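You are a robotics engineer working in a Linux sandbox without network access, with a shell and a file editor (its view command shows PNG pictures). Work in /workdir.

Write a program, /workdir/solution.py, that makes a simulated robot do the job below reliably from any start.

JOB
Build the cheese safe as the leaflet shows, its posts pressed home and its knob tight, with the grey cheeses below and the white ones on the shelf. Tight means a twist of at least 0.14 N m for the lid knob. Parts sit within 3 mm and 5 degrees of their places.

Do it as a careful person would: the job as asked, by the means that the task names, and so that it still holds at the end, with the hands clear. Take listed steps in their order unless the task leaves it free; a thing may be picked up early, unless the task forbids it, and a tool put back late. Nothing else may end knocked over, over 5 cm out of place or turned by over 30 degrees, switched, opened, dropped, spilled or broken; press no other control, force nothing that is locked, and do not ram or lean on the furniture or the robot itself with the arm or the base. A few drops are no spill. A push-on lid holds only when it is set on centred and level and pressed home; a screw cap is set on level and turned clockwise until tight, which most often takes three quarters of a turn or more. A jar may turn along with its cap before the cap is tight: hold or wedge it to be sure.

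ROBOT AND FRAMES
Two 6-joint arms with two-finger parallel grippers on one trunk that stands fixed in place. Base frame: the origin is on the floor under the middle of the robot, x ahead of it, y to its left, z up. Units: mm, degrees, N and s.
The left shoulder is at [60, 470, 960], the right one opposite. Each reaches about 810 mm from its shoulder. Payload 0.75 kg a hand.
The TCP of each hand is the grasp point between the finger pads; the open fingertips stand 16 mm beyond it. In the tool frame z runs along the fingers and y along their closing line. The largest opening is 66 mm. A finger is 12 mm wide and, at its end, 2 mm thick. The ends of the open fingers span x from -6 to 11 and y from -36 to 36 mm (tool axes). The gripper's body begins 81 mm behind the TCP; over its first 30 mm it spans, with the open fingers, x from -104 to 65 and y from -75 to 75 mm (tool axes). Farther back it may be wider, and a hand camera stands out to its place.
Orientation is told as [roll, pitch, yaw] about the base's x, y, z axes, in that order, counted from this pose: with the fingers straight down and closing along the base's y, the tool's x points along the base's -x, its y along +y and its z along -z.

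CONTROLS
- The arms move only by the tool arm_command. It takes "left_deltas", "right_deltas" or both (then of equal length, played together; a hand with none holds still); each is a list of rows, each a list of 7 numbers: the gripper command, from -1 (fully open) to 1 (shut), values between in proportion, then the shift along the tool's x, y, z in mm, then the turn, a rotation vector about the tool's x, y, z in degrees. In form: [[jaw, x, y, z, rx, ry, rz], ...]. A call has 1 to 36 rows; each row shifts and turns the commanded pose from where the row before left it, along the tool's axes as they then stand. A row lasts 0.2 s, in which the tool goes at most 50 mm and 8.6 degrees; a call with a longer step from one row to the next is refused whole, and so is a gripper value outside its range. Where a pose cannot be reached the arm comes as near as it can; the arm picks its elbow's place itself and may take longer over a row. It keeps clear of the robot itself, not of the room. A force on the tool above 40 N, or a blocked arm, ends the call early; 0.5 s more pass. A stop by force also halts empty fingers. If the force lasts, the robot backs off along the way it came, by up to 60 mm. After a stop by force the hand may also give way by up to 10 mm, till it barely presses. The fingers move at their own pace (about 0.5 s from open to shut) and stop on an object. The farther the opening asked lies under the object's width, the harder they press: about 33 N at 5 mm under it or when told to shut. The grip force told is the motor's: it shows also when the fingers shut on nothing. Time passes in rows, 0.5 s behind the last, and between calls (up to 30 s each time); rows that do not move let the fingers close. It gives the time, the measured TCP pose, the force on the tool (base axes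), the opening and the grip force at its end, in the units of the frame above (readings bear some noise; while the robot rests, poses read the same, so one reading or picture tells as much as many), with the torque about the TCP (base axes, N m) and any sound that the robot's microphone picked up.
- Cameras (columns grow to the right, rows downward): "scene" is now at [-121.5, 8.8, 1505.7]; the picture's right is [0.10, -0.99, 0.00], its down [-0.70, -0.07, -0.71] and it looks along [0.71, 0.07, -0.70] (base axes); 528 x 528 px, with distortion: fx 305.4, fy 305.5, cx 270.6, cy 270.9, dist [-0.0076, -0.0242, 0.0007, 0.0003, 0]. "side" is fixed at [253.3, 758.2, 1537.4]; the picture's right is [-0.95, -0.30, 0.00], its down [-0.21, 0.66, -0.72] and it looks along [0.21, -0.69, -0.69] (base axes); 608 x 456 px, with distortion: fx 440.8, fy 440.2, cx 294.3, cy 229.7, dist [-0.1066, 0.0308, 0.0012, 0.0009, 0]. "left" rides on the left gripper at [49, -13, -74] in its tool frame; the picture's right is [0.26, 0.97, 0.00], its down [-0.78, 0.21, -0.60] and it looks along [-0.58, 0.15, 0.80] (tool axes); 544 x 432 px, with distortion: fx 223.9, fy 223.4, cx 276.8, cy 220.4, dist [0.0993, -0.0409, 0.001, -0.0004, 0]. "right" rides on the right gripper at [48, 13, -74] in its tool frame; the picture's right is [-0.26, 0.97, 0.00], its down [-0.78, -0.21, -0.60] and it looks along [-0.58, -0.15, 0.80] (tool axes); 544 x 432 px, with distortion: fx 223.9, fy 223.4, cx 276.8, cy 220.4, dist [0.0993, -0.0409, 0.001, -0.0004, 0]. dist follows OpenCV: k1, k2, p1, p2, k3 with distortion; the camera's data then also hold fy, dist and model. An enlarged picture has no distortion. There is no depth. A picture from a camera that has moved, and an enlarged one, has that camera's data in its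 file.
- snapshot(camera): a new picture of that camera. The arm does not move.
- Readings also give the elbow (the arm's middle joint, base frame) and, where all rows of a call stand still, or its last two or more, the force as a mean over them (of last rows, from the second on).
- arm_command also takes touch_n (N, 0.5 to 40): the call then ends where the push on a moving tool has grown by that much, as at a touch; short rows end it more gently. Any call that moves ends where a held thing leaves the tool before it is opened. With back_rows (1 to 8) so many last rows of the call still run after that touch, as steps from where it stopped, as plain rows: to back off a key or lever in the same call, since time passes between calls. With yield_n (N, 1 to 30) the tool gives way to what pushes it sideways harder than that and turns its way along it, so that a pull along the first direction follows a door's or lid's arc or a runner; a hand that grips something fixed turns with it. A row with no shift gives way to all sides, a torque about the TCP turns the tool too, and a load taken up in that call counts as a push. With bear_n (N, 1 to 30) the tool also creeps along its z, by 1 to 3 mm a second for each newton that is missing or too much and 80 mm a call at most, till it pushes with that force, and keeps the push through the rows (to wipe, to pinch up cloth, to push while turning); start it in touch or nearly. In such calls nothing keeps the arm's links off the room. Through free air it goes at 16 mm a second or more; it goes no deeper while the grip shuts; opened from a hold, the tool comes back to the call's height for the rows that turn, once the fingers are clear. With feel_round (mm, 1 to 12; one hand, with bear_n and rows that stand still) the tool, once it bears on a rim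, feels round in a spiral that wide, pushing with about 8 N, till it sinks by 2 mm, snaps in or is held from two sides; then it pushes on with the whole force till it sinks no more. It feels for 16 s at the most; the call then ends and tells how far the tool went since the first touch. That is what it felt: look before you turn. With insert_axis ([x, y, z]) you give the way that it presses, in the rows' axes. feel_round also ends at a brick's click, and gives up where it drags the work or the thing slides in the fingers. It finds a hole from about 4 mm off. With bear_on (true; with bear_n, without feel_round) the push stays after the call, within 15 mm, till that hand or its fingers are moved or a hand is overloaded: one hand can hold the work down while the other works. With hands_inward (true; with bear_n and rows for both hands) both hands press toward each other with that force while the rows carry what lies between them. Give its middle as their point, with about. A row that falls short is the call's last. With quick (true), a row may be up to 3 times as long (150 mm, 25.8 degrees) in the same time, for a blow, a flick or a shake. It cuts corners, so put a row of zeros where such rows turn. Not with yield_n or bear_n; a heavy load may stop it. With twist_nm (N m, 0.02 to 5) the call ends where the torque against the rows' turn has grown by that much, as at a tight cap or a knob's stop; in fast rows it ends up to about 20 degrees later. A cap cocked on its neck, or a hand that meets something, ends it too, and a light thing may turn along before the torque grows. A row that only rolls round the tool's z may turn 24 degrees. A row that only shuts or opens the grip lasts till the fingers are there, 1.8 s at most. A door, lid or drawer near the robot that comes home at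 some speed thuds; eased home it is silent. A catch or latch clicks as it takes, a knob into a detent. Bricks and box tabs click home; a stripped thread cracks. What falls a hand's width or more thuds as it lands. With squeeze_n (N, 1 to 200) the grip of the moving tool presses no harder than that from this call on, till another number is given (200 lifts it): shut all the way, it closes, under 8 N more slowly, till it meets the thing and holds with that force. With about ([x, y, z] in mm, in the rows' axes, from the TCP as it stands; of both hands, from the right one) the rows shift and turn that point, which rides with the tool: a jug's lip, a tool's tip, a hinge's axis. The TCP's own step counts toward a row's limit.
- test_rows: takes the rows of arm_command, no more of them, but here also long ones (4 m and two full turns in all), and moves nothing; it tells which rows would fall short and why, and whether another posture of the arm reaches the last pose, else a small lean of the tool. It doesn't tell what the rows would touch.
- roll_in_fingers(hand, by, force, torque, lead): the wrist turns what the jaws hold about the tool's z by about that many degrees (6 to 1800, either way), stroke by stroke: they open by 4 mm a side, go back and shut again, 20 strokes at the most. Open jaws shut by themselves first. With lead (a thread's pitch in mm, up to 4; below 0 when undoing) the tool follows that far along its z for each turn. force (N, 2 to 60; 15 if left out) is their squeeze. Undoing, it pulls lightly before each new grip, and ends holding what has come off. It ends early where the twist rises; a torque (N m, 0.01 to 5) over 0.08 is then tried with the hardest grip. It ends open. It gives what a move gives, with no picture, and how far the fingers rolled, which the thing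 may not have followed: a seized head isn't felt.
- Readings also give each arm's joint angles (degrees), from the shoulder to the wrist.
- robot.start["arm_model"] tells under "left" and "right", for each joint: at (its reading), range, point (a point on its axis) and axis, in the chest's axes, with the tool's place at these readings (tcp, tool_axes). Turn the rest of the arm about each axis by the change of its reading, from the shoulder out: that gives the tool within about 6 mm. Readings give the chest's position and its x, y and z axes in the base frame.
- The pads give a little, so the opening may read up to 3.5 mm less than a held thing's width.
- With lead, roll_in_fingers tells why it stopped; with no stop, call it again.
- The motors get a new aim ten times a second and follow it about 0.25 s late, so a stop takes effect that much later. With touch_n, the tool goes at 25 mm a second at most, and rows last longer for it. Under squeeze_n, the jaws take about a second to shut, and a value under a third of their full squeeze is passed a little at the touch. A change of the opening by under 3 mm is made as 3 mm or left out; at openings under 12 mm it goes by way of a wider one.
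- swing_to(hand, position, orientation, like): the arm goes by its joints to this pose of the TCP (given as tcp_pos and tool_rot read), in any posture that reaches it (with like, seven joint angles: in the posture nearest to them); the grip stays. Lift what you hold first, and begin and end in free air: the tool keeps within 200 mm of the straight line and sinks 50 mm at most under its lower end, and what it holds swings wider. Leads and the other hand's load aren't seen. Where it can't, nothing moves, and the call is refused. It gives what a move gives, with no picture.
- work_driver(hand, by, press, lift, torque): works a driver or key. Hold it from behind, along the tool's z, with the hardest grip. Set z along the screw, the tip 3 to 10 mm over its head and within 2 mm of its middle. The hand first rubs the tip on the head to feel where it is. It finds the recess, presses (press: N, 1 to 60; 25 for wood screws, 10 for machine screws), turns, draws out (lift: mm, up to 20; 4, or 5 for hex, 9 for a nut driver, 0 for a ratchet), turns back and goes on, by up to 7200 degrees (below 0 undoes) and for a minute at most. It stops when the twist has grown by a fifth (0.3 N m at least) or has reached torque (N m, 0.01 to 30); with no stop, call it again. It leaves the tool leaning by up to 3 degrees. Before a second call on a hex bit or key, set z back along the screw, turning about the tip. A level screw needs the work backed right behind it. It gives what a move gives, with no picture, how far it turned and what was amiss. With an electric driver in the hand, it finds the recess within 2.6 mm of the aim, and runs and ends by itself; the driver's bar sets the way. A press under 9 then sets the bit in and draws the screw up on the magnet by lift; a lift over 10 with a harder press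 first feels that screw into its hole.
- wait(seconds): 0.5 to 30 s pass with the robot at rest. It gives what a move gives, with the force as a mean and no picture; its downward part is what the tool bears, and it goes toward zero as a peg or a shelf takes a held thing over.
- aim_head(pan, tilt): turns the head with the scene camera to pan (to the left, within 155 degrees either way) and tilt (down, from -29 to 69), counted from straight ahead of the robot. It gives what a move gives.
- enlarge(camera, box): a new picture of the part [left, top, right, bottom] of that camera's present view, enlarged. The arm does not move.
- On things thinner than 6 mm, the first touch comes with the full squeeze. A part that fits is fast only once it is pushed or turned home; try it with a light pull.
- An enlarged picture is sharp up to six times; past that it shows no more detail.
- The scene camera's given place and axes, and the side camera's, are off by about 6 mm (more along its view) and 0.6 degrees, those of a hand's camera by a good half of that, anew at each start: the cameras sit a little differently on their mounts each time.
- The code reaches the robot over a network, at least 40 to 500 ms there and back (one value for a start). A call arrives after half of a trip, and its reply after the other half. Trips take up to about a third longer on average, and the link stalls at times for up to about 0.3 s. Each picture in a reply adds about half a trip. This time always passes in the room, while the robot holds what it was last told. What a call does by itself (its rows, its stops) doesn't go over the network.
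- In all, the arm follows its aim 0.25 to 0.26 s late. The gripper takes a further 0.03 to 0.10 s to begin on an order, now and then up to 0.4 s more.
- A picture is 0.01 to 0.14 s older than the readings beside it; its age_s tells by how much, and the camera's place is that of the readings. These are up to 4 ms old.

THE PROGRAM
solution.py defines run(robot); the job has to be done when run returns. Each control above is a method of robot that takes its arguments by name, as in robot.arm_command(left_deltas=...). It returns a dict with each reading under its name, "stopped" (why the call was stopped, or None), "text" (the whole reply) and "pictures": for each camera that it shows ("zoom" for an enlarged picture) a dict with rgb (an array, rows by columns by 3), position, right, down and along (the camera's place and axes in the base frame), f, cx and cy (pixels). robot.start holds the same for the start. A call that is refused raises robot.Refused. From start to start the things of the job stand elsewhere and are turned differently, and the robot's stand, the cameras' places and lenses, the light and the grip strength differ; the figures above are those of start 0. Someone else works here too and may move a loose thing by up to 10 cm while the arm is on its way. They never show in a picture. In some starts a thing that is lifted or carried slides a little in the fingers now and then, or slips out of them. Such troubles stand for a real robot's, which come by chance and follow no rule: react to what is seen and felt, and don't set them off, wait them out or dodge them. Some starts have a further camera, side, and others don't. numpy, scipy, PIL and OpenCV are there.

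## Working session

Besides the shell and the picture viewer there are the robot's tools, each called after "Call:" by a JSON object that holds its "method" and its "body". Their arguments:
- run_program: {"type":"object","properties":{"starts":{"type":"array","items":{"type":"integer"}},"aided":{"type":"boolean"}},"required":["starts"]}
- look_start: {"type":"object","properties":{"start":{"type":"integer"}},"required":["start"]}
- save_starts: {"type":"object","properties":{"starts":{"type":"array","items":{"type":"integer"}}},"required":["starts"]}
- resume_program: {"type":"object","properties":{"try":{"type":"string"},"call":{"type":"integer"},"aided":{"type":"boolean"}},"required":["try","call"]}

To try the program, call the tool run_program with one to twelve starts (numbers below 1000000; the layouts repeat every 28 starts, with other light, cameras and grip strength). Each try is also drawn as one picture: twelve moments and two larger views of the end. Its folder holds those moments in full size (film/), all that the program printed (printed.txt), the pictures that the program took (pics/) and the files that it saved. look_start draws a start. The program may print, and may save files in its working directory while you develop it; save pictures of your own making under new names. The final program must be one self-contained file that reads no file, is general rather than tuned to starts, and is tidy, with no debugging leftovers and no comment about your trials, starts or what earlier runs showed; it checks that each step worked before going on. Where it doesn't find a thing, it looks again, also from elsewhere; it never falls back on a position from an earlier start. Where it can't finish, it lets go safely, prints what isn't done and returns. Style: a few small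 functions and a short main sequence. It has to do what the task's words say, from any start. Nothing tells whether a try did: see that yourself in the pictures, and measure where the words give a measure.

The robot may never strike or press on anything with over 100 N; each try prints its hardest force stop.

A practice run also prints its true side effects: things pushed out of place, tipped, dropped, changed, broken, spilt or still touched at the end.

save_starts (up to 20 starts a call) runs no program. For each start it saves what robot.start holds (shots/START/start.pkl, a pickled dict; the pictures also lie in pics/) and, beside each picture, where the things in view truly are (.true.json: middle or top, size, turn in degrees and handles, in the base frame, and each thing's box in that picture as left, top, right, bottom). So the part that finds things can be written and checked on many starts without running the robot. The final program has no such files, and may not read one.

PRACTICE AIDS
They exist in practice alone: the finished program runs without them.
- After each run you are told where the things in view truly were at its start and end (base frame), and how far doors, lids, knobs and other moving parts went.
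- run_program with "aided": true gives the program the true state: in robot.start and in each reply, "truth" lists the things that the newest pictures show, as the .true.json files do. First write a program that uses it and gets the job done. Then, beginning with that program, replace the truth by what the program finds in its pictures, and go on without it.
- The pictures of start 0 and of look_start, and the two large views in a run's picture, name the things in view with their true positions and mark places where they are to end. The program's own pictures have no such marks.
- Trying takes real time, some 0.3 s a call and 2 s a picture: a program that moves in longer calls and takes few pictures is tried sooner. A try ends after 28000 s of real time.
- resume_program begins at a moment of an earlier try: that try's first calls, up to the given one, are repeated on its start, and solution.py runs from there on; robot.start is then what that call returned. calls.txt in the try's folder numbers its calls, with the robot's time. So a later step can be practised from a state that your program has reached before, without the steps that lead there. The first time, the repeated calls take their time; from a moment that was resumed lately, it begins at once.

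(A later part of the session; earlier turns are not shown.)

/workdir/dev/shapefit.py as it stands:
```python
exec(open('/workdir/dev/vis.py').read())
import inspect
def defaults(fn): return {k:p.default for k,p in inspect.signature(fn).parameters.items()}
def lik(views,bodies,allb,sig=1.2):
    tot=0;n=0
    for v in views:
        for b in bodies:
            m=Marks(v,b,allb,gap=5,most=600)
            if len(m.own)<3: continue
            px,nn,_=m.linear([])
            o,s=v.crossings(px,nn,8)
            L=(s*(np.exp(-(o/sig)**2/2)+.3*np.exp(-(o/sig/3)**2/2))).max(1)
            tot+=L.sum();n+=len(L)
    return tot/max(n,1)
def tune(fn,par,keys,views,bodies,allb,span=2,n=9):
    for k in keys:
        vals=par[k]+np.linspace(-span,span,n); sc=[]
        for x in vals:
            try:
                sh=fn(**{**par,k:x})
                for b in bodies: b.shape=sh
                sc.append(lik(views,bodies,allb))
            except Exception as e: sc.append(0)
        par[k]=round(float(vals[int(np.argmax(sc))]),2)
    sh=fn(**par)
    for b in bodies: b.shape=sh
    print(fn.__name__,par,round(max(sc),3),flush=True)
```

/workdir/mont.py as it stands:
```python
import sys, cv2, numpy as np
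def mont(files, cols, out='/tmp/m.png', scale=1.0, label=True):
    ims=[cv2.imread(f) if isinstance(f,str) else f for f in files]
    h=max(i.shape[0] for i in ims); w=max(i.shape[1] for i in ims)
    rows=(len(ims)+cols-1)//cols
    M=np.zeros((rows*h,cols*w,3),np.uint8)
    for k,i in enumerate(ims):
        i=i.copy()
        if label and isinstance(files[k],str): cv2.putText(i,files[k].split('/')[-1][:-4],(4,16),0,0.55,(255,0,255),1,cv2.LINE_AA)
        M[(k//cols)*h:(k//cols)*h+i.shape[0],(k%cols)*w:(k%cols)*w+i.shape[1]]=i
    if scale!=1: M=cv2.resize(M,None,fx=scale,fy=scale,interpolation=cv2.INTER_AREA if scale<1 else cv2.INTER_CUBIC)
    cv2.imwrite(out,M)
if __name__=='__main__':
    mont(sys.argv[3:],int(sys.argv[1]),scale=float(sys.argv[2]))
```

```bash
cd /workdir; cat src/00_head.py src/10_geometry.py src/20_shapes.py
```

```text
"""Builds the cheese safe: posts, grey cheeses, end panels, shelf, white cheeses, long panels, lid, knob."""
from itertools import product

import cv2
import numpy as np
from scipy.linalg import block_diag
from scipy.spatial import ConvexHull
from scipy.spatial.transform import Rotation


# ---------------------------------------------------------------- geometry

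def unit(v):
    return v / np.maximum(np.linalg.norm(v, axis=-1, keepdims=True), 1e-9)


def pose(at=(0, 0, 0), turn=(0, 0, 0)):
    """A 4 x 4 pose from a place and a rotation matrix or a rotation vector in degrees."""
    T = np.eye(4)
    T[:3, :3] = turn if np.ndim(turn) == 2 else cv2.Rodrigues(np.radians(turn))[0]
    T[:3, 3] = at
    return T


def spin(yaw, at=(0, 0, 0)):
    return pose(at, (0, 0, yaw))


def inverse(T):
    return pose(-T[:3, :3].T @ T[:3, 3], T[:3, :3].T)


def step_of(T):
    """The shift and the rotation vector (degrees) of a pose."""
    return np.r_[T[:3, 3], Rotation.from_matrix(T[:3, :3]).as_rotvec(degrees=True)]


def carry(T, points):
    return np.asarray(points, float) @ T[:3, :3].T + T[:3, 3]


def yaw_of(T):
    return np.degrees(np.arctan2(T[1, 0], T[0, 0]))


def lean_of(T):
    return np.degrees(np.arccos(np.clip(T[2, 2], -1, 1)))


def wrap(angle, period=360):
    return (angle + period / 2) % period - period / 2


def box(xs, ys, zs):
    return np.array(list(product(xs, ys, zs)), float)


def ring(radius, z, x=0, y=0, count=48):
    a = np.linspace(0, 2 * np.pi, count, endpoint=False)
    return np.c_[x + radius * np.cos(a), y + radius * np.sin(a), np.full(count, float(z))]


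def lathe(*profile):
    return np.vstack([ring(radius, z) for radius, z in profile])


def rounded(xs, ys, zs, radius):
    ball = unit(box(*[(-1, -.4, 0, .4, 1)] * 3))
    ball = ball[np.abs(box(*[(-1, -.4, 0, .4, 1)] * 3)).max(1) == 1]
    core = box(*[(lo + radius, hi - radius) for lo, hi in (xs, ys, zs)])
    return (core[:, None] + radius * ball).reshape(-1, 3)


def strew(a, b, gap):
    """Points along the segments a-b, with the segments' directions."""
    count = np.ceil(np.linalg.norm(b - a, axis=1) / gap).astype(int)
    which = np.repeat(np.arange(len(a)), count)
    share = (np.arange(len(which)) - np.repeat(np.cumsum(count) - count, count) + .5) / count[which]
    return a[which] + share[:, None] * (b - a)[which], unit(b - a)[which], which


class Block:
    """A convex piece of a thing."""

    def __init__(self, points):
        self.hull = ConvexHull(points)
        self.points = points[self.hull.vertices]
        self.planes = np.unique(self.hull.equations.round(4), axis=0)
        if len(self.planes) > 40:
            normals = unit(box(*[(-1, 0, 1)] * 3))
            normals = np.vstack([normals[normals.any(1)], ring(1, 0, count=24)])
            self.planes = np.c_[normals, -(self.points @ normals.T).max(0)]
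        self.middle = (self.points.min(0) + self.points.max(0)) / 2
        self.radius = np.linalg.norm(self.points - self.middle, axis=1).max()

    def gap(self, points):
        return (points @ self.planes[:, :3].T + self.planes[:, 3]).max(-1)

    def hides(self, eye, points, slack=.15):
        """Which points the block hides from the eye."""
        rays = points - eye
        near = np.linalg.norm(np.cross(unit(rays), self.middle - eye), axis=1) < self.radius
        rate = rays[near] @ self.planes[:, :3].T
        cut = -(self.planes[:, :3] @ eye + self.planes[:, 3] + slack) / np.where(rate == 0, 1e-9, rate)
        enter = np.where(rate < 0, cut, 0).max(1, initial=0)
        near[near] = enter < np.where(rate >= 0, cut, 1).min(1, initial=1)
        return near

    def creases(self):
        """Points on the sharp edges, their directions and the normals of the two faces."""
        hull = self.hull
        face, corner = np.nonzero(hull.neighbors > np.arange(len(hull.neighbors))[:, None])
        one, two = hull.equations[face, :3], hull.equations[hull.neighbors[face, corner], :3]
        sharp = (one * two).sum(1) < .85
        ends = [hull.points[hull.simplices[face, (corner + k) % 3]][sharp] for k in (1, 2)]
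        points, ways, which = strew(*ends, .7)
        return points, ways, one[sharp][which], two[sharp][which]


class Shape:
    """Sharp blocks show their edges, soft ones their outline, plain ones only hide things."""

    def __init__(self, sharp=(), soft=(), plain=(), drawn=()):
        sharp, self.soft, plain = ([Block(b) for b in kind] for kind in (sharp, soft, plain))
        self.blocks = sharp + self.soft + plain
        lines = [strew(loop, np.roll(loop, -1, 0), .7)[:2] for loop in drawn]
        for block in sharp:
            points, ways, one, two = block.creases()
            shut = [self.gap(points + .3 * side) < 0 for side in (one - two, two - one, one + two)]
            real = (shut[0] == shut[1]) & ~shut[2]
            lines.append((points[real], ways[real]))
        self.edges = [np.vstack([line[k] for line in lines] + [np.zeros((0, 3))]) for k in (0, 1)]

    def gap(self, points):
        return np.min([block.gap(points) for block in self.blocks], axis=0)

    def lines(self, eye):
        """The points and directions of the lines that an eye there sees."""
        seen = ~np.any([b.hides(eye, self.edges[0]) for b in self.blocks], axis=0)
        found = [[part[seen] for part in self.edges]]
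        for block in self.soft:
            rays, ahead = block.points - eye, unit(block.middle - eye)
            if (rays @ ahead).min() > 1:
                flat = (rays / (rays @ ahead)[:, None]) @ np.linalg.svd(ahead[None])[2][1:].T
                loop = block.points[ConvexHull(flat).vertices]
                points, ways, _ = strew(loop, np.roll(loop, -1, 0), .7)
                others = [b for b in self.blocks if b is not block]
                seen = ~np.any([b.hides(eye, points, -.3) for b in others] + [np.zeros(len(points))], axis=0)
                found.append((points[seen], ways[seen]))
        return [np.vstack([line[k] for line in found]) for k in (0, 1)]


class Body:
    """A thing or a frame whose pose counts from its parent's."""

    def __init__(self, name, shape=None, local=None, parent=None):
        self.name, self.shape, self.parent = name, shape, parent
        self.local = np.eye(4) if local is None else local

    @property
    def pose(self):
        return self.local if self.parent is None else self.parent.pose @ self.local

    @property
    def at(self):
        return self.pose[:3, 3]

    def put(self, T):
        self.local = T if self.parent is None else inverse(self.parent.pose) @ T

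    def attach(self, parent):
        T, self.parent = self.pose, parent
        self.put(T)

    def rides_on(self, other):
        return self is other or self.parent is not None and self.parent.rides_on(other)

# ---------------------------------------------------------------- the kit (mm)

def square(half, x, y, z):
    return np.array([[x + i * half, y + j * half, z] for i, j in ((1, 1), (-1, 1), (-1, -1), (1, -1))])


def base_shape(hx=65, hy=95, hole=7.3, disc=28, dy=45, r=3, thick=26):
    holes = [square(hole, x, y, 0) for x in (-hx, hx) for y in (-hy, hy)]
    return Shape(soft=[rounded((-85, 85), (-115, 115), (-thick, 0), r)], drawn=holes + [ring(disc, 0, y=y) for y in (-dy, dy)])


def post_shape(w=12, slot=3.5, mouth=6, taper=8, core=6, ctop=127.8, top=128, ten=7):
    horn = np.vstack([box((slot, w), (slot, w), (0, top - taper)), box((mouth, w), (mouth, w), (top,))])
    horns = [carry(spin(yaw), horn) for yaw in (0, 90, 180, 270)]
    return Shape(sharp=horns + [box((-core, core), (-core, core), (0, ctop)), box((-ten, ten), (-ten, ten), (-18, 0))])


def panel_shape(half=58, bar=16, rail=16, cut=4, ledge=0, lz=60, lt=8, ld=12, t=3):
    def slab(y0, y1, z0, z1):
        return box((-t, t), (y0, y1), (z0, z1))
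    stile = np.vstack([slab(half - bar, half - cut, 0, 128), slab(half - bar, half, cut, 128 - cut)])
    bars = [stile, stile * (1, -1, 1), slab(bar - half, half - bar, 0, rail), slab(bar - half, half - bar, 128 - rail, 128)]
    mesh = box((-.3, .3), (bar - half, half - bar), (rail, 128 - rail))
    return Shape(sharp=bars + [box((-ld, -t), (-ledge, ledge), (lz - lt, lz))] * (ledge > 0), plain=[mesh])


def end_shape(half=58, bar=16, rail=16, cut=4, ledge=45, lz=60, lt=8, ld=12, t=3):
    return panel_shape(half, bar, rail, cut, ledge, lz, lt, ld, t)


def long_shape(half=88, bar=16, rail=16, cut=4, t=3):
    return panel_shape(half, bar, rail, cut, t=t)


def rack_shape(half=40, gap=4, out=14, high=20):
    return Shape(sharp=[box((side * gap, side * out), (-half, half), (0, high)) for side in (-1, 1)])


def stand_shape(hx=16, hy=110, high=17):
    return Shape(sharp=[box((-hx, hx), (-hy, hy), (0, high))])


def shelf_shape(hl=90.5, hw=50.5, slat=8.5, pitch=21, t=5, bt=8, bw=6, bx=84, disc=28, dx=44, dz=5.3, pr=9, pz=42, pr0=6, pz1=25):
    slats = [box((-hl, hl), (y - slat, y + slat), (0, t)) for y in pitch * np.arange(-2, 3)]
    battens = [box((x - bw, x + bw), (-hw, hw), (t, bt)) for x in (-bx, 0, bx)]
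    peg = lathe((pr0, bt), (pr, pz1), (pr, pz - 4), (pr - 3, pz))
    return Shape(sharp=slats + battens, soft=[peg], plain=[lathe((disc, t), (disc, dz)) + (x, 0, 0) for x in (-dx, dx)],
                 drawn=[ring(disc, dz, x=x) for x in (-dx, dx)])


def lid_shape(top=16, bottom=6, r=2, sr=4, sz=26, hx=85, hy=115):
    return Shape(soft=[rounded((-hx, hx), (-hy, hy), (bottom, top), r), lathe((sr, top), (sr, sz - 1), (sr - 1, sz))])


def cheese_shape(r0=21, r1=24.5, z1=8, r2=23, z2=3):
    return Shape(soft=[lathe((r0, 0), (r2, z2), (r1, z1), (r1, 32 - z1), (r2, 32 - z2), (r0, 32))])


def knob_shape(rb=11, zb=12, r0=11, z0=14, r1=17, z1=21, z2=29, r3=11):
    return Shape(soft=[lathe((rb, 0), (rb, zb)), lathe((r0, z0), (r1, z1), (r1, z2), (r3, 36))])
```

```bash
cd /workdir; cat src/30_vision.py src/40_arm.py; cat dev/vis.py dev/world.py
```

```text
# ---------------------------------------------------------------- fitting shapes to pictures

BINS = 12


class View:
    """A picture without distortion, taken by a camera (a Body), and the edges in it."""

    def __init__(self, picture, camera):
        self.camera, self.rgb = camera, picture['rgb']
        self.f, self.centre = picture['f'], np.array([picture['cx'], picture['cy']])
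        self.size = np.array(self.rgb.shape[1::-1])
        smooth = cv2.GaussianBlur(self.rgb.astype(np.float32), (0, 0), 1.1)
        self.gx, self.gy = (cv2.Sobel(smooth, -1, *d, scale=1 / 8) for d in ((1, 0), (0, 1)))
        self.faint = max(1.2, 2.5 * np.percentile(np.linalg.norm(self.gx, axis=2), 45))
        self.maps = {}

    def project(self, points):
        p = carry(inverse(self.camera.pose), points)
        return self.centre + self.f * p[:, :2] / np.maximum(p[:, 2:], 1e-3), p

    def rays(self, pixels):
        flat = (np.asarray(pixels, float) - self.centre) / self.f
        return np.c_[flat, np.ones(len(flat))] @ self.camera.pose[:3, :3].T

    def flow(self, points):
        """How each point's pixel moves with the point."""
        p = self.project(points)[1]
        lens = np.zeros((len(p), 2, 3))
        lens[:, 0, 0] = lens[:, 1, 1] = 1
        lens[:, :, 2] = -p[:, :2] / p[:, 2:]
        return self.f / p[:, 2, None, None] * lens @ self.camera.pose[:3, :3].T

    def nearness(self, reach):
        """For each edge direction, how much nearer than usual each pixel is to such an edge."""
        if 0 not in self.maps:
            xx, xy, yy = ((a * b).sum(2) for a, b in ((self.gx, self.gx), (self.gx, self.gy), (self.gy, self.gy)))
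            angle, power = np.arctan2(2 * xy, xx - yy) / 2, np.sqrt(xx + yy)
            gx, gy = (np.int16(40 * power * way(angle)) for way in (np.cos, np.sin))
            edge = cv2.Canny(gx, gy, 40 * self.faint, 70 * self.faint, L2gradient=True) > 0
            along = [np.abs(wrap(angle * BINS / np.pi - k, BINS)) < 1 for k in range(BINS)]
            self.maps[0] = [cv2.distanceTransform(np.uint8(~(edge & a)), cv2.DIST_L2, 3) for a in along]
        if reach not in self.maps:
            near = [np.exp(-np.minimum(d / reach, 9) ** 2 / 2) for d in self.maps[0]]
            near = np.array([n - .8 * cv2.blur(n, (int(8 * reach + 9),) * 2) for n in near])
            self.maps[reach] = np.pad(near, ((0, 0), (1, 1), (1, 1)))
        return self.maps[reach]

    def crossings(self, pixels, normals, reach):
        """The offsets and strengths of the edges that lie along each pixel's normal."""
        along = np.c_[-normals[:, 1], normals[:, 0]]
        offsets = np.arange(-reach - 1, reach + 2)
        across = aside = 0
        for side in (-2, 0, 2):
            at = np.float32((pixels + side * along)[:, None] + offsets[:, None] * normals[:, None])
            gx, gy = (cv2.remap(g, at, None, cv2.INTER_LINEAR) for g in (self.gx, self.gy))
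            across = across + (gx * normals[:, 0, None, None] + gy * normals[:, 1, None, None]) / 3
            aside = aside + np.abs(gx * along[:, 0, None, None] + gy * along[:, 1, None, None]) / 3
        across, aside = np.linalg.norm(across, axis=2), np.linalg.norm(aside, axis=2)
        a, b, c = across[:, :-2], across[:, 1:-1], across[:, 2:]
        clear = (b - 2 * aside[:, 1:-1]) / self.faint
        strength = np.where((b > a) & (b >= c), np.clip(clear, 0, 5) / 5, 0)
        return offsets[1:-1] + np.clip((a - c) / np.minimum(2 * (a + c - 2 * b), -1e-6), -1, 1), strength


def hidden(eye, points, bodies):
    out = np.zeros(len(points), bool)
    for body in bodies:
        back = inverse(body.pose)
        own_eye, own = carry(back, eye), carry(back, points)
        for block in body.shape.blocks:
            out |= block.hides(own_eye, own)
    return out


class Marks:
    """The points on a body's lines that a view should show."""

    def __init__(self, view, body, bodies, gap=7, most=220):
        self.view, self.body = view, body
        own, ways = body.shape.lines(carry(inverse(body.pose), view.camera.at))
        pixels, p = view.project(carry(body.pose, own))
        keep = np.nonzero((p[:, 2] > 15) & ((pixels > 6) & (pixels < view.size - 7)).all(1))[0]
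        keep = keep[np.sort(np.unique(pixels[keep] // gap @ [1, 1000], return_index=True)[1])]
        keep = keep[np.linspace(0, len(keep) - 1, min(len(keep), 3 * most)).astype(int)]
        keep = keep[~hidden(view.camera.at, carry(body.pose, own[keep]), [b for b in bodies if b is not body])]
        keep = keep[np.linspace(0, len(keep) - 1, min(len(keep), most)).astype(int)]
        self.own, self.ways = own[keep], ways[keep]

    def linear(self, free):
        """Pixels, edge normals, and the pixels' rates with the free bodies' shifts and turns."""
        points = carry(self.body.pose, self.own)
        flow = self.view.flow(points)
        way = unit(np.einsum('nij,nj->ni', flow, self.ways @ self.body.pose[:3, :3].T))
        rates = np.zeros((len(points), 2, 6 * len(free)))
        for k, body in enumerate(free):
            sign = int(self.body.rides_on(body)) - int(self.view.camera.rides_on(body))
            if sign:
                axes = body.pose[:3, :3]
                turns = np.cross(axes.T, (points - body.at)[:, None]).transpose(0, 2, 1)
                rates[:, :, 6 * k:6 * k + 6] = sign * np.concatenate([flow @ axes, flow @ np.radians(turns)], 2)
        return self.view.project(points)[0], np.c_[-way[:, 1], way[:, 0]], rates


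class Fit:
    """Moves free bodies, each within its spread (mm, degrees), till the seen ones' lines lie on edges."""

    def __init__(self, views, seen, spreads, bodies):
        self.views, self.seen, self.bodies, self.free = views, seen, bodies, list(spreads)
        self.start = [body.local for body in self.free]
        self.prior = block_diag(*[np.diag(np.square(s)) if np.ndim(s) == 1 else s for s in spreads.values()])
        self.cover, self.shift = self.prior, np.zeros(len(self.prior))
        self.random = np.random.default_rng(0)
        self.mark()

    def mark(self):
        marks = [Marks(view, body, self.bodies) for view in self.views for body in self.seen]
        self.marks = [m for m in marks if len(m.own) > 3]

    def move_to(self, shift):
        self.shift = shift
        for body, start, step in zip(self.free, self.start, shift.reshape(-1, 6)):
            body.local = start @ pose(step[:3], step[3:])

    def search(self, tries=2500):
        """Finds the rough poses: a cloud of guesses is drawn together, from coarse to fine."""
        if not self.marks:
            return self
        linear = [[part[::1 + len(m.own) // 70] for part in m.linear(self.free)] for m in self.marks]
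        root, weight = np.linalg.cholesky(self.prior), np.linalg.inv(self.prior)
        cloud = self.random.normal(size=(tries, len(root))) @ root.T
        cloud[0] = self.shift
        wide = np.percentile(np.concatenate([np.linalg.norm(rates @ root, axis=(1, 2)) for *_, rates in linear]), 75)
        for k, reach in enumerate([r for r in (12, 8, 5) if r < wide / 2.5] + [3, 3, 2, 2]):
            score = -np.einsum('ni,ij,nj->n', cloud, weight, cloud) / 6
            for m, (pixels, normals, rates) in zip(self.marks, linear):
                at = np.float32(rates) @ np.float32(cloud - self.shift).T + np.float32(pixels[:, :, None] + 1.5)
                u, v = (np.clip(at[:, i], 0, m.view.size[i] + 1).astype(np.int32) for i in (0, 1))
                way = np.round(np.arctan2(normals[:, 1], normals[:, 0]) * BINS / np.pi).astype(int) % BINS
                score += m.view.nearness(reach)[way[:, None], v, u].sum(0)
            best = cloud[np.argsort(-score)[:tries // 60]]
            rates = np.concatenate([rates for *_, rates in linear])
            sharp = np.einsum('nij,nik->jk', rates, rates) / len(rates) / (.6 * reach) ** 2
            jitter = np.linalg.cholesky(np.linalg.inv(sharp + weight * (2 + k)))
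            cloud = best[self.random.integers(len(best), size=tries)]
            cloud += self.random.normal(size=cloud.shape) @ jitter.T * self.random.uniform(.3, 1.5, (tries, 1))
            cloud[:len(best)] = best
        self.move_to(best[0])
        self.mark()
        return self

    def polish(self, reaches=(5, 3, 2, 1.3)):
        """Settles the poses on the edges, and notes how well each body's lines are met."""
        weight, self.met = np.linalg.inv(self.prior), {}
        for reach in reaches if self.marks else ():
            found, span = [], int(2.5 * reach) + 2
            for m in self.marks:
                pixels, normals, rates = m.linear(self.free)
                found.append((np.einsum('ni,nij->nj', normals, rates), *m.view.crossings(pixels, normals, span)))
            rates, offsets, strength = (np.vstack(part) for part in zip(*found))
            step = np.zeros(len(weight))
            for _ in range(6):
                miss = offsets - (rates @ step)[:, None]
                likely = strength * np.exp(-(miss / reach) ** 2 / 2)
                share = likely / (.08 + likely.sum(1, keepdims=True))
                firm = rates.T @ (rates * share.sum(1)[:, None]) / 4 + weight
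                step += np.linalg.solve(firm, rates.T @ (share * miss).sum(1) / 4 - weight @ (self.shift + step))
            self.cover = np.linalg.inv(firm)
            self.move_to(self.shift + step)
            hits = np.split(likely.max(1) > .12, np.cumsum([len(m.own) for m in self.marks])[:-1])
            self.met = dict(zip(self.marks, hits))
        return self

    def count(self, body=None, view=None):
        """How many marks of a body or a view there are, and what share of them lies on an edge."""
        hits = [h for m, h in self.met.items() if body in (None, m.body) and view in (None, m.view)]
        total = sum(map(len, hits))
        return total, sum(h.sum() for h in hits) / max(total, 1)

    def spread(self, body):
        k = 6 * self.free.index(body)
        return self.cover[k:k + 6, k:k + 6]

    def undo(self):
        self.move_to(0 * self.shift)

# ---------------------------------------------------------------- the arms

DOWN = np.diag([-1., 1, -1])
UPPER, CRANK, FOREARM, HAND = 305.9, 11.31, 300., 199.7
LIMITS = np.array([[-175, 175], [-104, 70], [2, 178], [-175, 175], [-105, 126], [-175, 175]])


def about(axis, degrees):
    return cv2.Rodrigues(np.radians(degrees) * np.eye(3)[axis])[0]


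class Chain:
    """An arm's joints: waist, shoulder, elbow, forearm roll, wrist pitch, wrist roll."""

    def __init__(self, shoulder):
        self.shoulder, self.sign = np.array(shoulder, float), -np.sign(shoulder[1])

    def links(self, q):
        """The tool's pose, a point on each joint's axis, and the axes."""
        waist = about(2, self.sign * q[0])
        fore = waist @ about(1, q[1] + q[2])
        elbow = self.shoulder + UPPER * (waist @ about(1, q[1] + CRANK))[:, 2]
        wrist = elbow + FOREARM * fore[:, 2]
        rolled = fore @ about(2, self.sign * q[3])
        tool = rolled @ about(1, q[4]) @ about(2, self.sign * q[5])
        axes = [(0, 0, self.sign), waist[:, 1], waist[:, 1], self.sign * fore[:, 2], rolled[:, 1], self.sign * tool[:, 2]]
        return pose(wrist + HAND * tool[:, 2], tool), np.array([self.shoulder] * 2 + [elbow] + [wrist] * 3), np.array(axes)

    def tool(self, q):
        return self.links(q)[0]

    def rates(self, q):
        """The tool's shift and turn (base axes) for a degree of each joint."""
        tool, points, axes = self.links(q)
        return np.vstack([np.radians(np.cross(axes, tool[:3, 3] - points)).T, axes.T])

    def joints(self, tool, like=None):
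        """The joint angles for a tool pose (the wrist's posture nearest to like), or None out of reach."""
        x, y, z = tool[:3, 3] - HAND * tool[:3, 2] - self.shoulder
        far = np.sqrt(x * x + y * y + z * z)
        if far >= UPPER + FOREARM:
            return None
        bend = np.degrees(np.arccos((far ** 2 - UPPER ** 2 - FOREARM ** 2) / (2 * UPPER * FOREARM)))
        lift = np.degrees(np.arccos(z / far) - np.arcsin(FOREARM * np.sin(np.radians(bend)) / far))
        waist = np.degrees(np.arctan2(y, x))
        R = (about(2, waist) @ about(1, lift + bend)).T @ tool[:3, :3]
        roll, pitch, twist = np.degrees([np.arctan2(R[1, 2], R[0, 2]), np.arccos(np.clip(R[2, 2], -1, 1)), np.arctan2(R[2, 1], -R[2, 0])])
        both = [np.r_[self.sign * waist, lift - CRANK, bend + CRANK, wrap(self.sign * roll + k), pitch * s, wrap(self.sign * twist + k)]
                for k, s in ((0, 1), (180, -1))]
        return both[0] if like is None else min(both, key=lambda q: np.abs(q - like).sum())


def read_pose(reading, side):
    return pose(reading[side + '_tcp_pos'], Rotation.from_euler('xyz', reading[side + '_tool_rot'], degrees=True).as_matrix() @ DOWN)

import json,glob,sys,time,pickle
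for _f in sorted(glob.glob('/workdir/src/*.py')):
    exec(compile(open(_f).read(),_f,'exec'))
np.set_printoptions(precision=2,suppress=True,linewidth=200)
sys.path.insert(0,'/workdir')
from mont import mont
def loadpic(f):
    d=json.load(open(f[:-4]+'.json')); d={k:(np.array(v,float) if isinstance(v,list) else v) for k,v in d.items()}
    d['rgb']=cv2.imread(f)[...,::-1].copy(); return undist(d)
def undist(d):
    d=dict(d)
    if 'dist' in d:
        K=np.array([[d['f'],0,d['cx']],[0,d['fy'],d['cy']],[0,0,1]]); K2=K.copy();K2[1,1]=d['f']
        d['rgb']=cv2.undistort(d['rgb'],K,np.array(d['dist'],float),None,K2)
    return d
def campose(d):
    R=np.c_[d['right'],d['down'],d['along']]; u,_,v=np.linalg.svd(R)
    return pose(d['position'],u@v)
def draw(view,bodies,allb=None,s=2,fit=None):
    im=cv2.resize(view.rgb[...,::-1].copy(),None,fx=s,fy=s,interpolation=cv2.INTER_CUBIC)
    ms=[(m,h) for m,h in fit.met.items() if m.view is view] if fit else [(Marks(view,b,allb or bodies,gap=4,most=2000),None) for b in bodies]
    for m,h in ms:
        px=view.project(carry(m.body.pose,m.own))[0]
        for i,p in enumerate(px):
            c=(255,0,0) if h is None or h[i] else (0,0,255)
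            cv2.circle(im,tuple(int(x) for x in ((p+.5)*s-.5)*16),int(14*max(1,s/2)),c,-1,cv2.LINE_AA,4)
    return im
exec(open('/workdir/dev/shapefit.py').read())
SH=dict(base=base_shape(),post=post_shape(),end=end_shape(),long=long_shape(),rack=rack_shape(),stand=stand_shape(),shelf=shelf_shape(),lid=lid_shape(),cheese=cheese_shape(),knob=knob_shape())
def from_truth(things):
    B=[]
    for t in things:
        c=t['centre'];n=t['name'];z0,z1=t['foot_top_z']
        if n=='cheese safe base':
            B.append(Body('base',SH['base'],spin(t['yaw']+90,(c[0],c[1],z1)))); B.append(Body('stand',SH['stand'],spin(0,(405,c[1],784))))
        elif n=='corner post': B.append(Body('post',SH['post'],spin(t['yaw'],(c[0],c[1],z1-128))))
        elif n=='end panel':
            B.append(Body('end',SH['end'],pose((600.5,c[1],z0),(0,-t['tilt']*.85,0)))); B.append(Body('rack',SH['rack'],spin(0,(600,c[1],784))))
        elif n=='long panel':
            B.append(Body('long',SH['long'],spin(t['yaw']+90,(c[0],c[1],z0)))); B.append(Body('rack',SH['rack'],spin(0,(665,c[1],784))))
        elif n=='slatted shelf': B.append(Body('shelf',SH['shelf'],spin(t['yaw'],(c[0],c[1],z0))))
        elif n=='cheese safe lid': B.append(Body('lid',SH['lid'],spin(t['yaw']+90,(c[0],c[1],z0))))
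        elif 'cheese' in n and t['tilt']<3: B.append(Body(n.split()[0],SH['cheese'],spin(0,(c[0],c[1],z0))))
        elif n=='lid knob': B.append(Body('knob',SH['knob'],spin(0,(c[0],c[1],z0))))
    return B
def unjpg(p):
    p={k:(np.array(v,float) if isinstance(v,list) else v) for k,v in p.items()}; p['rgb']=cv2.imdecode(p['rgb'],1)[...,::-1].copy(); return p
def crude_fingers(op):
    f=np.array([[10,0,14],[-3,0,14],[10,3,14],[-3,3,14],[20,4,-44],[-20,4,-44],[20,30,-44],[-20,30,-44],[33,6,-65],[-25,6,-65],[33,32,-65],[-25,32,-65]],float)+(0,op/2,0)
    return Shape(plain=[f,f*(1,-1,1)])
```

```bash
cd /workdir; cat dev/feas.py; cat dev/shapefit.py; cat solution.py | head -80
```

```text
exec(open('dev/world.py').read())
def solid(xs,ys,zs,r=0): return (np.mean([xs,ys,zs],1),np.diff([xs,ys,zs])[:,0]/2-(r,r,0),r)
SOL=dict(base=[solid((-85,85),(-115,115),(-42,0))],post=[solid((-12,12),(-12,12),(0,128))],end=[solid((-3,3),(-58,58),(0,128)),solid((-12,0),(-45,45),(54,64))],long=[solid((-3,3),(-88,88),(0,128))],
 rack=[solid((-14,14),(-40,40),(0,20))],stand=[solid((-16,16),(-110,110),(0,17))],shelf=[solid((-90,90),(-50,50),(0,8)),solid((-9,9),(-9,9),(0,42),9)],lid=[solid((-85,85),(-115,115),(0,16))],
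 grey=[solid((-24.5,24.5),(-24.5,24.5),(0,32),24.5)],knob=[solid((-17,17),(-17,17),(0,36),17)],mat=[solid((350,1000),(-900,900),(700,784))])
SOL['white']=SOL['grey']
def lattice(c,gap=12):
    c=c.reshape(2,2,2,3);n=[int(np.linalg.norm(np.diff(c,axis=k),axis=-1).max()/gap)+2 for k in range(3)]
    u=box(*[np.linspace(0,1,k) for k in n]);u=u[((u==0)|(u==1)).any(1)];w=np.stack([1-u,u],2)
    return np.einsum('ni,nj,nk,ijkd->nd',w[:,0],w[:,1],w[:,2],c)
def taper(a,b): return np.stack([box(*a).reshape(2,2,3),box(*b).reshape(2,2,3)],2).reshape(8,3)
FING=[taper(((-2,8.1),(0,1.5),(15.7,)),((-22,19),(5.8,26),(-40,))),taper(((-22,19),(5.8,26),(-40,)),((-28,30),(6,28),(-56,))),box((-26,28),(6,24),(-81,-56))]
BODY=[box((-28,28),(-75,75),(-104,-80)),box((44,66),(-23,23),(-95,-72)),taper(((-104,-60),(-31,31),(-96,)),((-100,-56),(-31,31),(-132,))),box((-58,28),(-21,21),(-136,-104))]
FP=np.vstack([lattice(b,10) for b in FING]);BP=np.vstack([lattice(b,14) for b in BODY])
def hand_points(op):
    f=FP+(0,op/2,0);return np.vstack([f,f*(1,-1,1),BP])
class Room:
    def __init__(s,bodies):
        S=[(inverse(b.pose@pose(c)),h,r) for b in bodies for c,h,r in SOL[b.name]]
        s.T=np.array([x[0] for x in S]);s.h=np.array([x[1] for x in S]);s.r=np.array([x[2] for x in S])
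    def gaps(s,p,k=slice(None)):
        d=np.abs(p@s.T[k,:3,:3].transpose(0,2,1)+s.T[k,None,:3,3])-s.h[k,None]
        a=np.hypot(np.maximum(d[...,0],0),np.maximum(d[...,1],0))-s.r[k,None]
        return np.hypot(np.maximum(a,0),np.maximum(d[...,2],0))
    def clear(s,T,op,elbow):
        P=hand_points(op);w=carry(T,(0,0,-200));arm=np.vstack([np.linspace(carry(T,(0,0,-150)),w,3),np.linspace(w,elbow,8)])
        k=s.gaps(carry(T,[(0,0,-70)]))[:,0]<150
        g=s.gaps(carry(T,P),k).min(0,initial=99)
        return min((g*np.interp(P[:,2],(-40,10),(1,2.5))).min(),s.gaps(arm).min()-36)
CH=dict(L=Chain((60,470,960)),R=Chain((60,-470,960)))
def aim(az,tilt,roll=0): return about(2,az)@about(1,-tilt)@DOWN@about(2,roll)
def reach(ch,T):
    q=ch.joints(T)
    if q is None: return None,-1,0
    far=606-np.linalg.norm(carry(T,(0,0,-HAND))-ch.shoulder)
    lim=min((q-LIMITS[:,0]).min(),(LIMITS[:,1]-q).min(),q[4]-8)
    return q,far,lim
def rate(ch,room,T,op,up):
    q,far,lim=reach(ch,T)
    if q is None or lim<2: return None
    q2,far2,lim2=reach(ch,pose((0,0,up))@T)
    if q2 is None or lim2<2 or abs(q2-q).max()>90: return None
    c=room.clear(T,op,ch.links(q)[1][2])
    if c<=1: return None
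    far=min(far,far2);lim=min(lim,lim2)
    return dict(cost=(10/c)**2+(12/far)**2+(6/lim)**2,c=c,far=far,lim=lim,q=q)
def best(B,body,target,grips,op,up0,up1,sym,arms='LR',only=None):
    room=Room(B);old=body.local;body.local=target;room2=Room(B);body.local=old;out=[]
    for a in arms:
      for tag,G in grips:
        pk=[(r,y) for y in sym if (r:=rate(CH[a],room,old@spin(y)@G,op,up0))] if only!='place' else [(dict(cost=0,c=99,far=99,lim=99,q=None),0)]
        if not pk: continue
        pl=[(r,y) for y in sym if (r:=rate(CH[a],room2,target@spin(y)@G,op,up1))] if only!='pick' else [(dict(cost=0,c=99,far=99,lim=99,q=None),0)]
        for (r,y) in pk:
            for (s,z) in pl:
                if only or abs(r['q']-s['q']).max()<170: out.append((r['cost']+s['cost'],a,tag,y,z,r,s))
    if not out: return 'NONE'
    c,a,tag,y,z,r,s=min(out,key=lambda o:o[0])
    return '%.1f %s %s az%d>%d c%.0f/%.0f f%.0f/%.0f'%(c,a,tag,y,z,min(r['c'],99),min(s['c'],99),r['far'],s['far'])
def G(at,az,tilt,roll,depth=6): return pose(at,aim(az,tilt,roll))@pose((-2,0,-depth))
TILT=range(0,91,10)
def world(st):
    th=json.load(open(f'shots/{st}/pics/000_scene.true.json'))['things']
    for cam in ('side','left','right'):
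        try:
            for t in json.load(open(f'shots/{st}/pics/000_{cam}.true.json'))['things']:
                if all(t['centre']!=u['centre'] for u in th): th.append(t)
        except FileNotFoundError: pass
    return from_truth([{**t,'tilt':0} if 'goat' in t['name'] else t for t in th])+[Body('mat')]
def study(st,shift,late=False):
    B=world(st);by=lambda n:sorted([b for b in B if b.name==n],key=lambda b:-b.at[1]);base=by('base')[0];print('start',st,'y0',base.at[1],shift)
    def do(tag,b,loc,*a,**k):
        T=base.pose@loc;r=best(B,b,T,*a,**k)
        if r=='NONE' or float(r.split()[0])>6: r+='   PICK '+best(B,b,T,*a,only='pick',**k)+' PLACE '+best(B,b,T,*a,only='place',**k)
        print('  ',tag,r);b.local=T
    P=by('post')
    for b,(x,y) in zip([P[0],P[3],P[1],P[2]],((65,95),(65,-95),(-65,95),(-65,-95))):
        if late: b.local=base.pose@pose((x,y,0));continue
        do('post',b,pose((x,y,0)),[((t,r,h),G((0,0,h),0,t,r)) for t in TILT for r in (0,180) for h in (110,)],44,35,35,range(0,360,90))
    old=base.pose;base.local=pose((*shift[:2],0))@base.local@spin(shift[2])
    for b in P: b.local=base.pose@inverse(old)@b.local
    cg=[((t,r),G((0,0,17),0,t,r)) for t in range(20,70,8) for r in (0,180)]
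    for b,y in zip(by('grey'),(-45,45)): do('grey',b,pose((0,y,0)),cg,64,40,30,range(-180,180,10))
    for b,s in zip(by('end'),(1,-1)): do('end',b,spin(90*s,(0,95*s,0)),[((t,r,y,az),G((0,y,119),az,t,r)) for t in TILT for r in (0,180) for y in (-40,-20,0,20,40) for az in (90,-90)],24,35,135,[0])
    do('shelf',by('shelf')[0],spin(90,(0,0,64)),[((t,r,az),G((0,0,31),az,t,r)) for t in range(20,80,10) for r in (0,180) for az in range(0,180,10)],36,20,75,[0,180])
    for b,y in zip(by('white'),(-45,45)): do('white',b,pose((0,y,69)),cg,64,40,30,range(-180,180,10))
    Ls=by('long')
    if base.at[1]<0: Ls=Ls[::-1]
    for b,x in zip(Ls,(65,-65)):
        b.local=b.local@pose(turn=(0,-5,0))
        do('long',b,pose((x,0,0)),[((t,r,y),G((0,y,119),90,t,r)) for t in TILT for r in (0,180) for y in (-70,-50,-25,0,25,50)],24,25,135,[0,180])
    do('lid',by('lid')[0],pose((0,0,122)),[((t,r,az),pose((0,0,19),aim(az,t,r))@pose((-3+5*np.cos(np.radians(r))*-1,0,-15.7))) for t in range(20,70,10) for r in (0,180) for az in range(0,180,10)],24,20,20,[0,180])
    do('knob',by('knob')[0],pose((0,0,138)),[((t,r),G((0,0,26),0,t,r)) for t in range(20,70,8) for r in (0,180)],50,30,25,range(-180,180,10))
if __name__=='__main__':
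    ys={}
    for st in range(28): ys.setdefault([b for b in world(st) if b.name=='base'][0].at[1],[]).append(st)
    print(ys,len(hand_points(20)))
    for y in (-70,30,130): study(ys[y][0],(0,0,0))
exec(open('/workdir/dev/vis.py').read())
import inspect
def defaults(fn): return {k:p.default for k,p in inspect.signature(fn).parameters.items()}
def lik(views,bodies,allb,sig=1.2):
    tot=0;n=0
    for v in views:
        for b in bodies:
            m=Marks(v,b,allb,gap=5,most=600)
            if len(m.own)<3: continue
            px,nn,_=m.linear([])
            o,s=v.crossings(px,nn,8)
            L=(s*(np.exp(-(o/sig)**2/2)+.3*np.exp(-(o/sig/3)**2/2))).max(1)
            tot+=L.sum();n+=len(L)
    return tot/max(n,1)
def tune(fn,par,keys,views,bodies,allb,span=2,n=9):
    for k in keys:
        vals=par[k]+np.linspace(-span,span,n); sc=[]
        for x in vals:
            try:
                sh=fn(**{**par,k:x})
                for b in bodies: b.shape=sh
                sc.append(lik(views,bodies,allb))
            except Exception as e: sc.append(0)
        par[k]=round(float(vals[int(np.argmax(sc))]),2)
    sh=fn(**par)
    for b in bodies: b.shape=sh
    print(fn.__name__,par,round(max(sc),3),flush=True)
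"""Builds the cheese safe: posts, grey cheeses, end panels, shelf, white cheeses, long panels, lid, knob."""
from itertools import product

import cv2
import numpy as np
from scipy.linalg import block_diag
from scipy.spatial import ConvexHull
from scipy.spatial.transform import Rotation


# ---------------------------------------------------------------- geometry

def unit(v):
    return v / np.maximum(np.linalg.norm(v, axis=-1, keepdims=True), 1e-9)


def pose(at=(0, 0, 0), turn=(0, 0, 0)):
    """A 4 x 4 pose from a place and a rotation matrix or a rotation vector in degrees."""
    T = np.eye(4)
    T[:3, :3] = turn if np.ndim(turn) == 2 else cv2.Rodrigues(np.radians(turn))[0]
    T[:3, 3] = at
    return T


def spin(yaw, at=(0, 0, 0)):
    return pose(at, (0, 0, yaw))


def inverse(T):
    return pose(-T[:3, :3].T @ T[:3, 3], T[:3, :3].T)


def step_of(T):
    """The shift and the rotation vector (degrees) of a pose."""
    return np.r_[T[:3, 3], Rotation.from_matrix(T[:3, :3]).as_rotvec(degrees=True)]


def carry(T, points):
    return np.asarray(points, float) @ T[:3, :3].T + T[:3, 3]


def yaw_of(T):
    return np.degrees(np.arctan2(T[1, 0], T[0, 0]))


def lean_of(T):
    return np.degrees(np.arccos(np.clip(T[2, 2], -1, 1)))


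def wrap(angle, period=360):
    return (angle + period / 2) % period - period / 2


def box(xs, ys, zs):
    return np.array(list(product(xs, ys, zs)), float)


def ring(radius, z, x=0, y=0, count=48):
    a = np.linspace(0, 2 * np.pi, count, endpoint=False)
    return np.c_[x + radius * np.cos(a), y + radius * np.sin(a), np.full(count, float(z))]


def lathe(*profile):
    return np.vstack([ring(radius, z) for radius, z in profile])


def rounded(xs, ys, zs, radius):
    ball = unit(box(*[(-1, -.4, 0, .4, 1)] * 3))
    ball = ball[np.abs(box(*[(-1, -.4, 0, .4, 1)] * 3)).max(1) == 1]
    core = box(*[(lo + radius, hi - radius) for lo, hi in (xs, ys, zs)])
    return (core[:, None] + radius * ball).reshape(-1, 3)


def strew(a, b, gap):
    """Points along the segments a-b, with the segments' directions."""
    count = np.ceil(np.linalg.norm(b - a, axis=1) / gap).astype(int)
    which = np.repeat(np.arange(len(a)), count)
    share = (np.arange(len(which)) - np.repeat(np.cumsum(count) - count, count) + .5) / count[which]
    return a[which] + share[:, None] * (b - a)[which], unit(b - a)[which], which
```

View /workdir/start0/pics/000_scene.png

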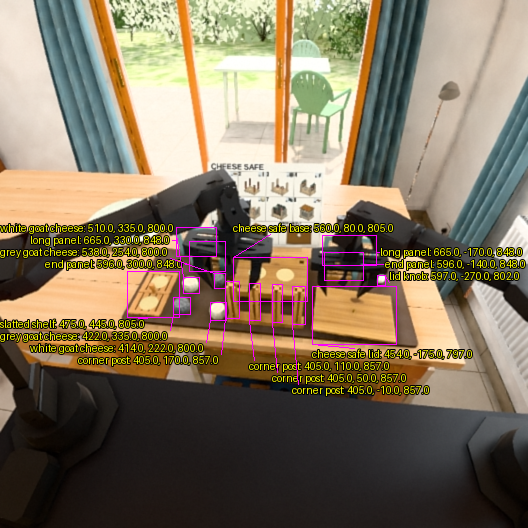

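```bash
cd /workdir; ls runs/011_start0 runs/011_start0/pics | head -60; ls pics shots/0 shots/0/pics; cat shots/0/pics/000_scene.true.json | head -120
```

```text
runs/011_start0:
calls.txt
film
film.png
log.pkl
pics
printed.txt
solution.py

runs/011_start0/pics:
000_left.json
000_left.png
000_right.json
000_right.png
000_scene.json
000_scene.png
000_side.json
000_side.png
003_scene.json
003_scene.png
006_zoom.json
006_zoom.png
010_zoom.json
010_zoom.png
014_zoom.json
014_zoom.png
017_zoom.json
017_zoom.png
021_zoom.json
021_zoom.png
025_zoom.json
025_zoom.png
pics:

shots/0:
pics
start.pkl

shots/0/pics:
000_left.json
000_left.png
000_left.true.json
000_right.json
000_right.png
000_right.true.json
000_scene.json
000_scene.png
000_scene.true.json
000_side.json
000_side.png
000_side.true.json
{"time_s": 0.0, "things": [{"name": "cheese safe base", "centre": [560.0, 80.0, 805.0], "size": [230.0, 170.0, 42.0], "yaw": -90.0, "tilt": 0, "foot_top_z": [784.0, 826.0], "box": [233, 257, 307, 301]}, {"name": "end panel", "centre": [596.0, 300.0, 848.0], "size": [116.0, 15.0, 128.0], "yaw": -90.0, "tilt": 2, "foot_top_z": [784.0, 912.0], "box": [189, 241, 225, 271]}, {"name": "long panel", "centre": [665.0, 330.0, 848.0], "size": [176.0, 6.0, 128.0], "yaw": -90.0, "tilt": 0, "foot_top_z": [784.0, 912.0], "box": [176, 227, 216, 256]}, {"name": "end panel", "centre": [596.0, -140.0, 848.0], "size": [116.0, 15.0, 128.0], "yaw": -90.0, "tilt": 2, "foot_top_z": [784.0, 912.0], "box": [324, 252, 363, 280]}, {"name": "long panel", "centre": [665.0, -170.0, 848.0], "size": [176.0, 6.0, 128.0], "yaw": -90.0, "tilt": 0, "foot_top_z": [784.0, 912.0], "box": [322, 235, 376, 265]}, {"name": "slatted shelf", "centre": [475.0, 445.0, 805.0], "size": [181.0, 101.0, 42.0], "yaw": 0.0, "tilt": 0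, "foot_top_z": [784.0, 826.0], "box": [127, 271, 179, 317]}, {"name": "grey goat cheese", "centre": [538.0, 254.0, 800.0], "size": [49.0, 49.0, 32.0], "yaw": -178.0, "tilt": 0, "foot_top_z": [784.0, 816.0], "box": [214, 273, 225, 288]}, {"name": "grey goat cheese", "centre": [422.0, 335.0, 800.0], "size": [49.0, 49.0, 32.0], "yaw": -90.0, "tilt": 0, "foot_top_z": [784.0, 816.0], "box": [173, 297, 190, 314]}, {"name": "white goat cheese", "centre": [414.0, 222.0, 800.0], "size": [49.0, 49.0, 32.0], "yaw": 175.0, "tilt": 0, "foot_top_z": [784.0, 816.0], "box": [210, 302, 226, 320]}, {"name": "white goat cheese", "centre": [510.0, 335.0, 800.0], "size": [49.0, 49.0, 32.0], "yaw": -90.0, "tilt": 0, "foot_top_z": [784.0, 816.0], "box": [183, 277, 199, 293]}, {"name": "cheese safe lid", "centre": [454.0, -175.0, 797.0], "size": [230.0, 170.0, 26.0], "yaw": -95.0, "tilt": 0, "foot_top_z": [784.0, 810.0], "box": [312, 286, 396, 344]}, {"name": "corner post", "centre": [405.0, 170.0, 857.0], "size": [24.0, 24.0, 146.0], "yaw": 180.0, "tilt": 0, "foot_top_z": [784.0, 930.0], "box": [225, 281, 239, 318]}, {"name": "corner post", "centre": [405.0, 110.0, 857.0], "size": [24.0, 24.0, 146.0], "yaw": 180.0, "tilt": 0, "foot_top_z": [784.0, 930.0], "box": [249, 283, 260, 320]}, {"name": "corner post", "centre": [405.0, 50.0, 857.0], "size": [24.0, 24.0, 146.0], "yaw": 180.0, "tilt": 0, "foot_top_z": [784.0, 930.0], "box": [272, 284, 282, 322]}, {"name": "corner post", "centre": [405.0, -10.0, 857.0], "size": [24.0, 24.0, 146.0], "yaw": 180.0, "tilt": 0, "foot_top_z": [784.0, 930.0], "box": [292, 286, 305, 324]}, {"name": "lid knob", "centre": [597.0, -270.0, 802.0], "size": [34.0, 34.0, 36.0], "yaw": 153.0, "tilt": 0, "foot_top_z": [784.0, 820.0], "box": [377, 275, 385, 285]}]}
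```

```bash
cd /workdir; ls runs/003_start0/pics runs/004_start0/pics runs/005_start0/pics runs/008_start1/pics | head -150 | grep png | tr '\n' ' '; python3 mont.py 3 0.8 runs/011_start0/pics/0*zoom.png
```

```text
000_left.png 000_right.png 000_scene.png 000_side.png 004_scene.png 005_zoom.png 006_zoom.png 007_zoom.png 008_zoom.png 009_zoom.png 010_zoom.png 011_zoom.png 012_zoom.png 013_zoom.png 014_zoom.png 015_zoom.png 016_zoom.png 017_zoom.png 000_left.png 000_right.png 000_scene.png 000_side.png 038_left.png 039_zoom.png 040_zoom.png 041_zoom.png 042_zoom.png 044_left.png 045_zoom.png 046_zoom.png 050_left.png 053_zoom.png 000_left.png 000_right.png 000_scene.png 000_side.png 019_left.png 020_scene.png 021_zoom.png 022_zoom.png 024_zoom.png 027_zoom.png 028_left.png 000_left.png 000_right.png 000_scene.png 000_side.png 006_zoom.png 007_zoom.png 011_zoom.png 014_zoom.png 017_zoom.png 018_zoom.png 020_zoom.png 021_zoom.png 025_zoom.png 028_zoom.png 031_zoom.png 032_zoom.png 034_zoom.png 037_zoom.png 041_zoom.png 043_zoom.png 046_zoom.png 049_zoom.png 053_zoom.png 058_zoom.png 061_zoom.png 064_zoom.png 068_zoom.png 070_zoom.png 
```

View /tmp/m.png

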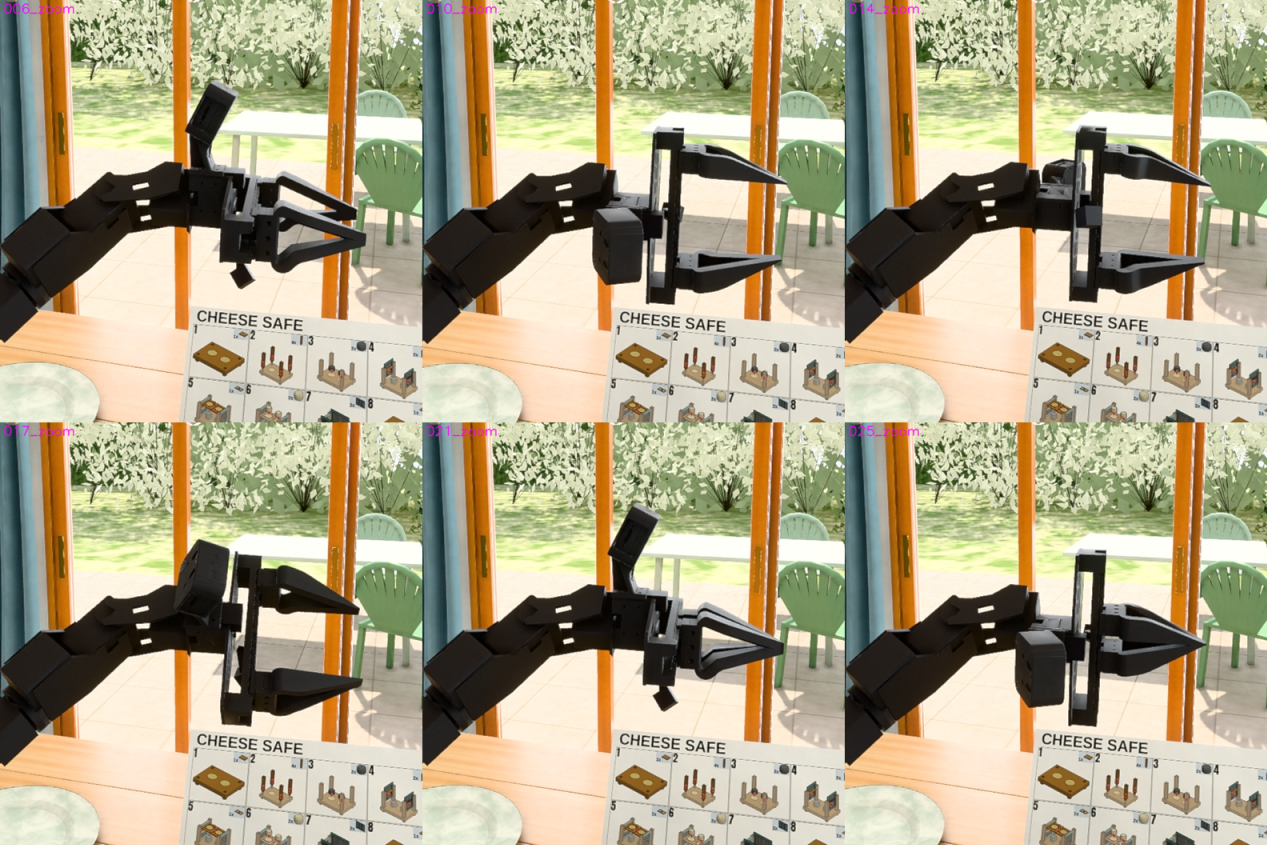

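```bash
cd /workdir; python3 mont.py 4 0.7 runs/003_start0/pics/0{05,06,07,08,09,10,11,12,13,14,15,16}_zoom.png
```

```text
(no output)
```

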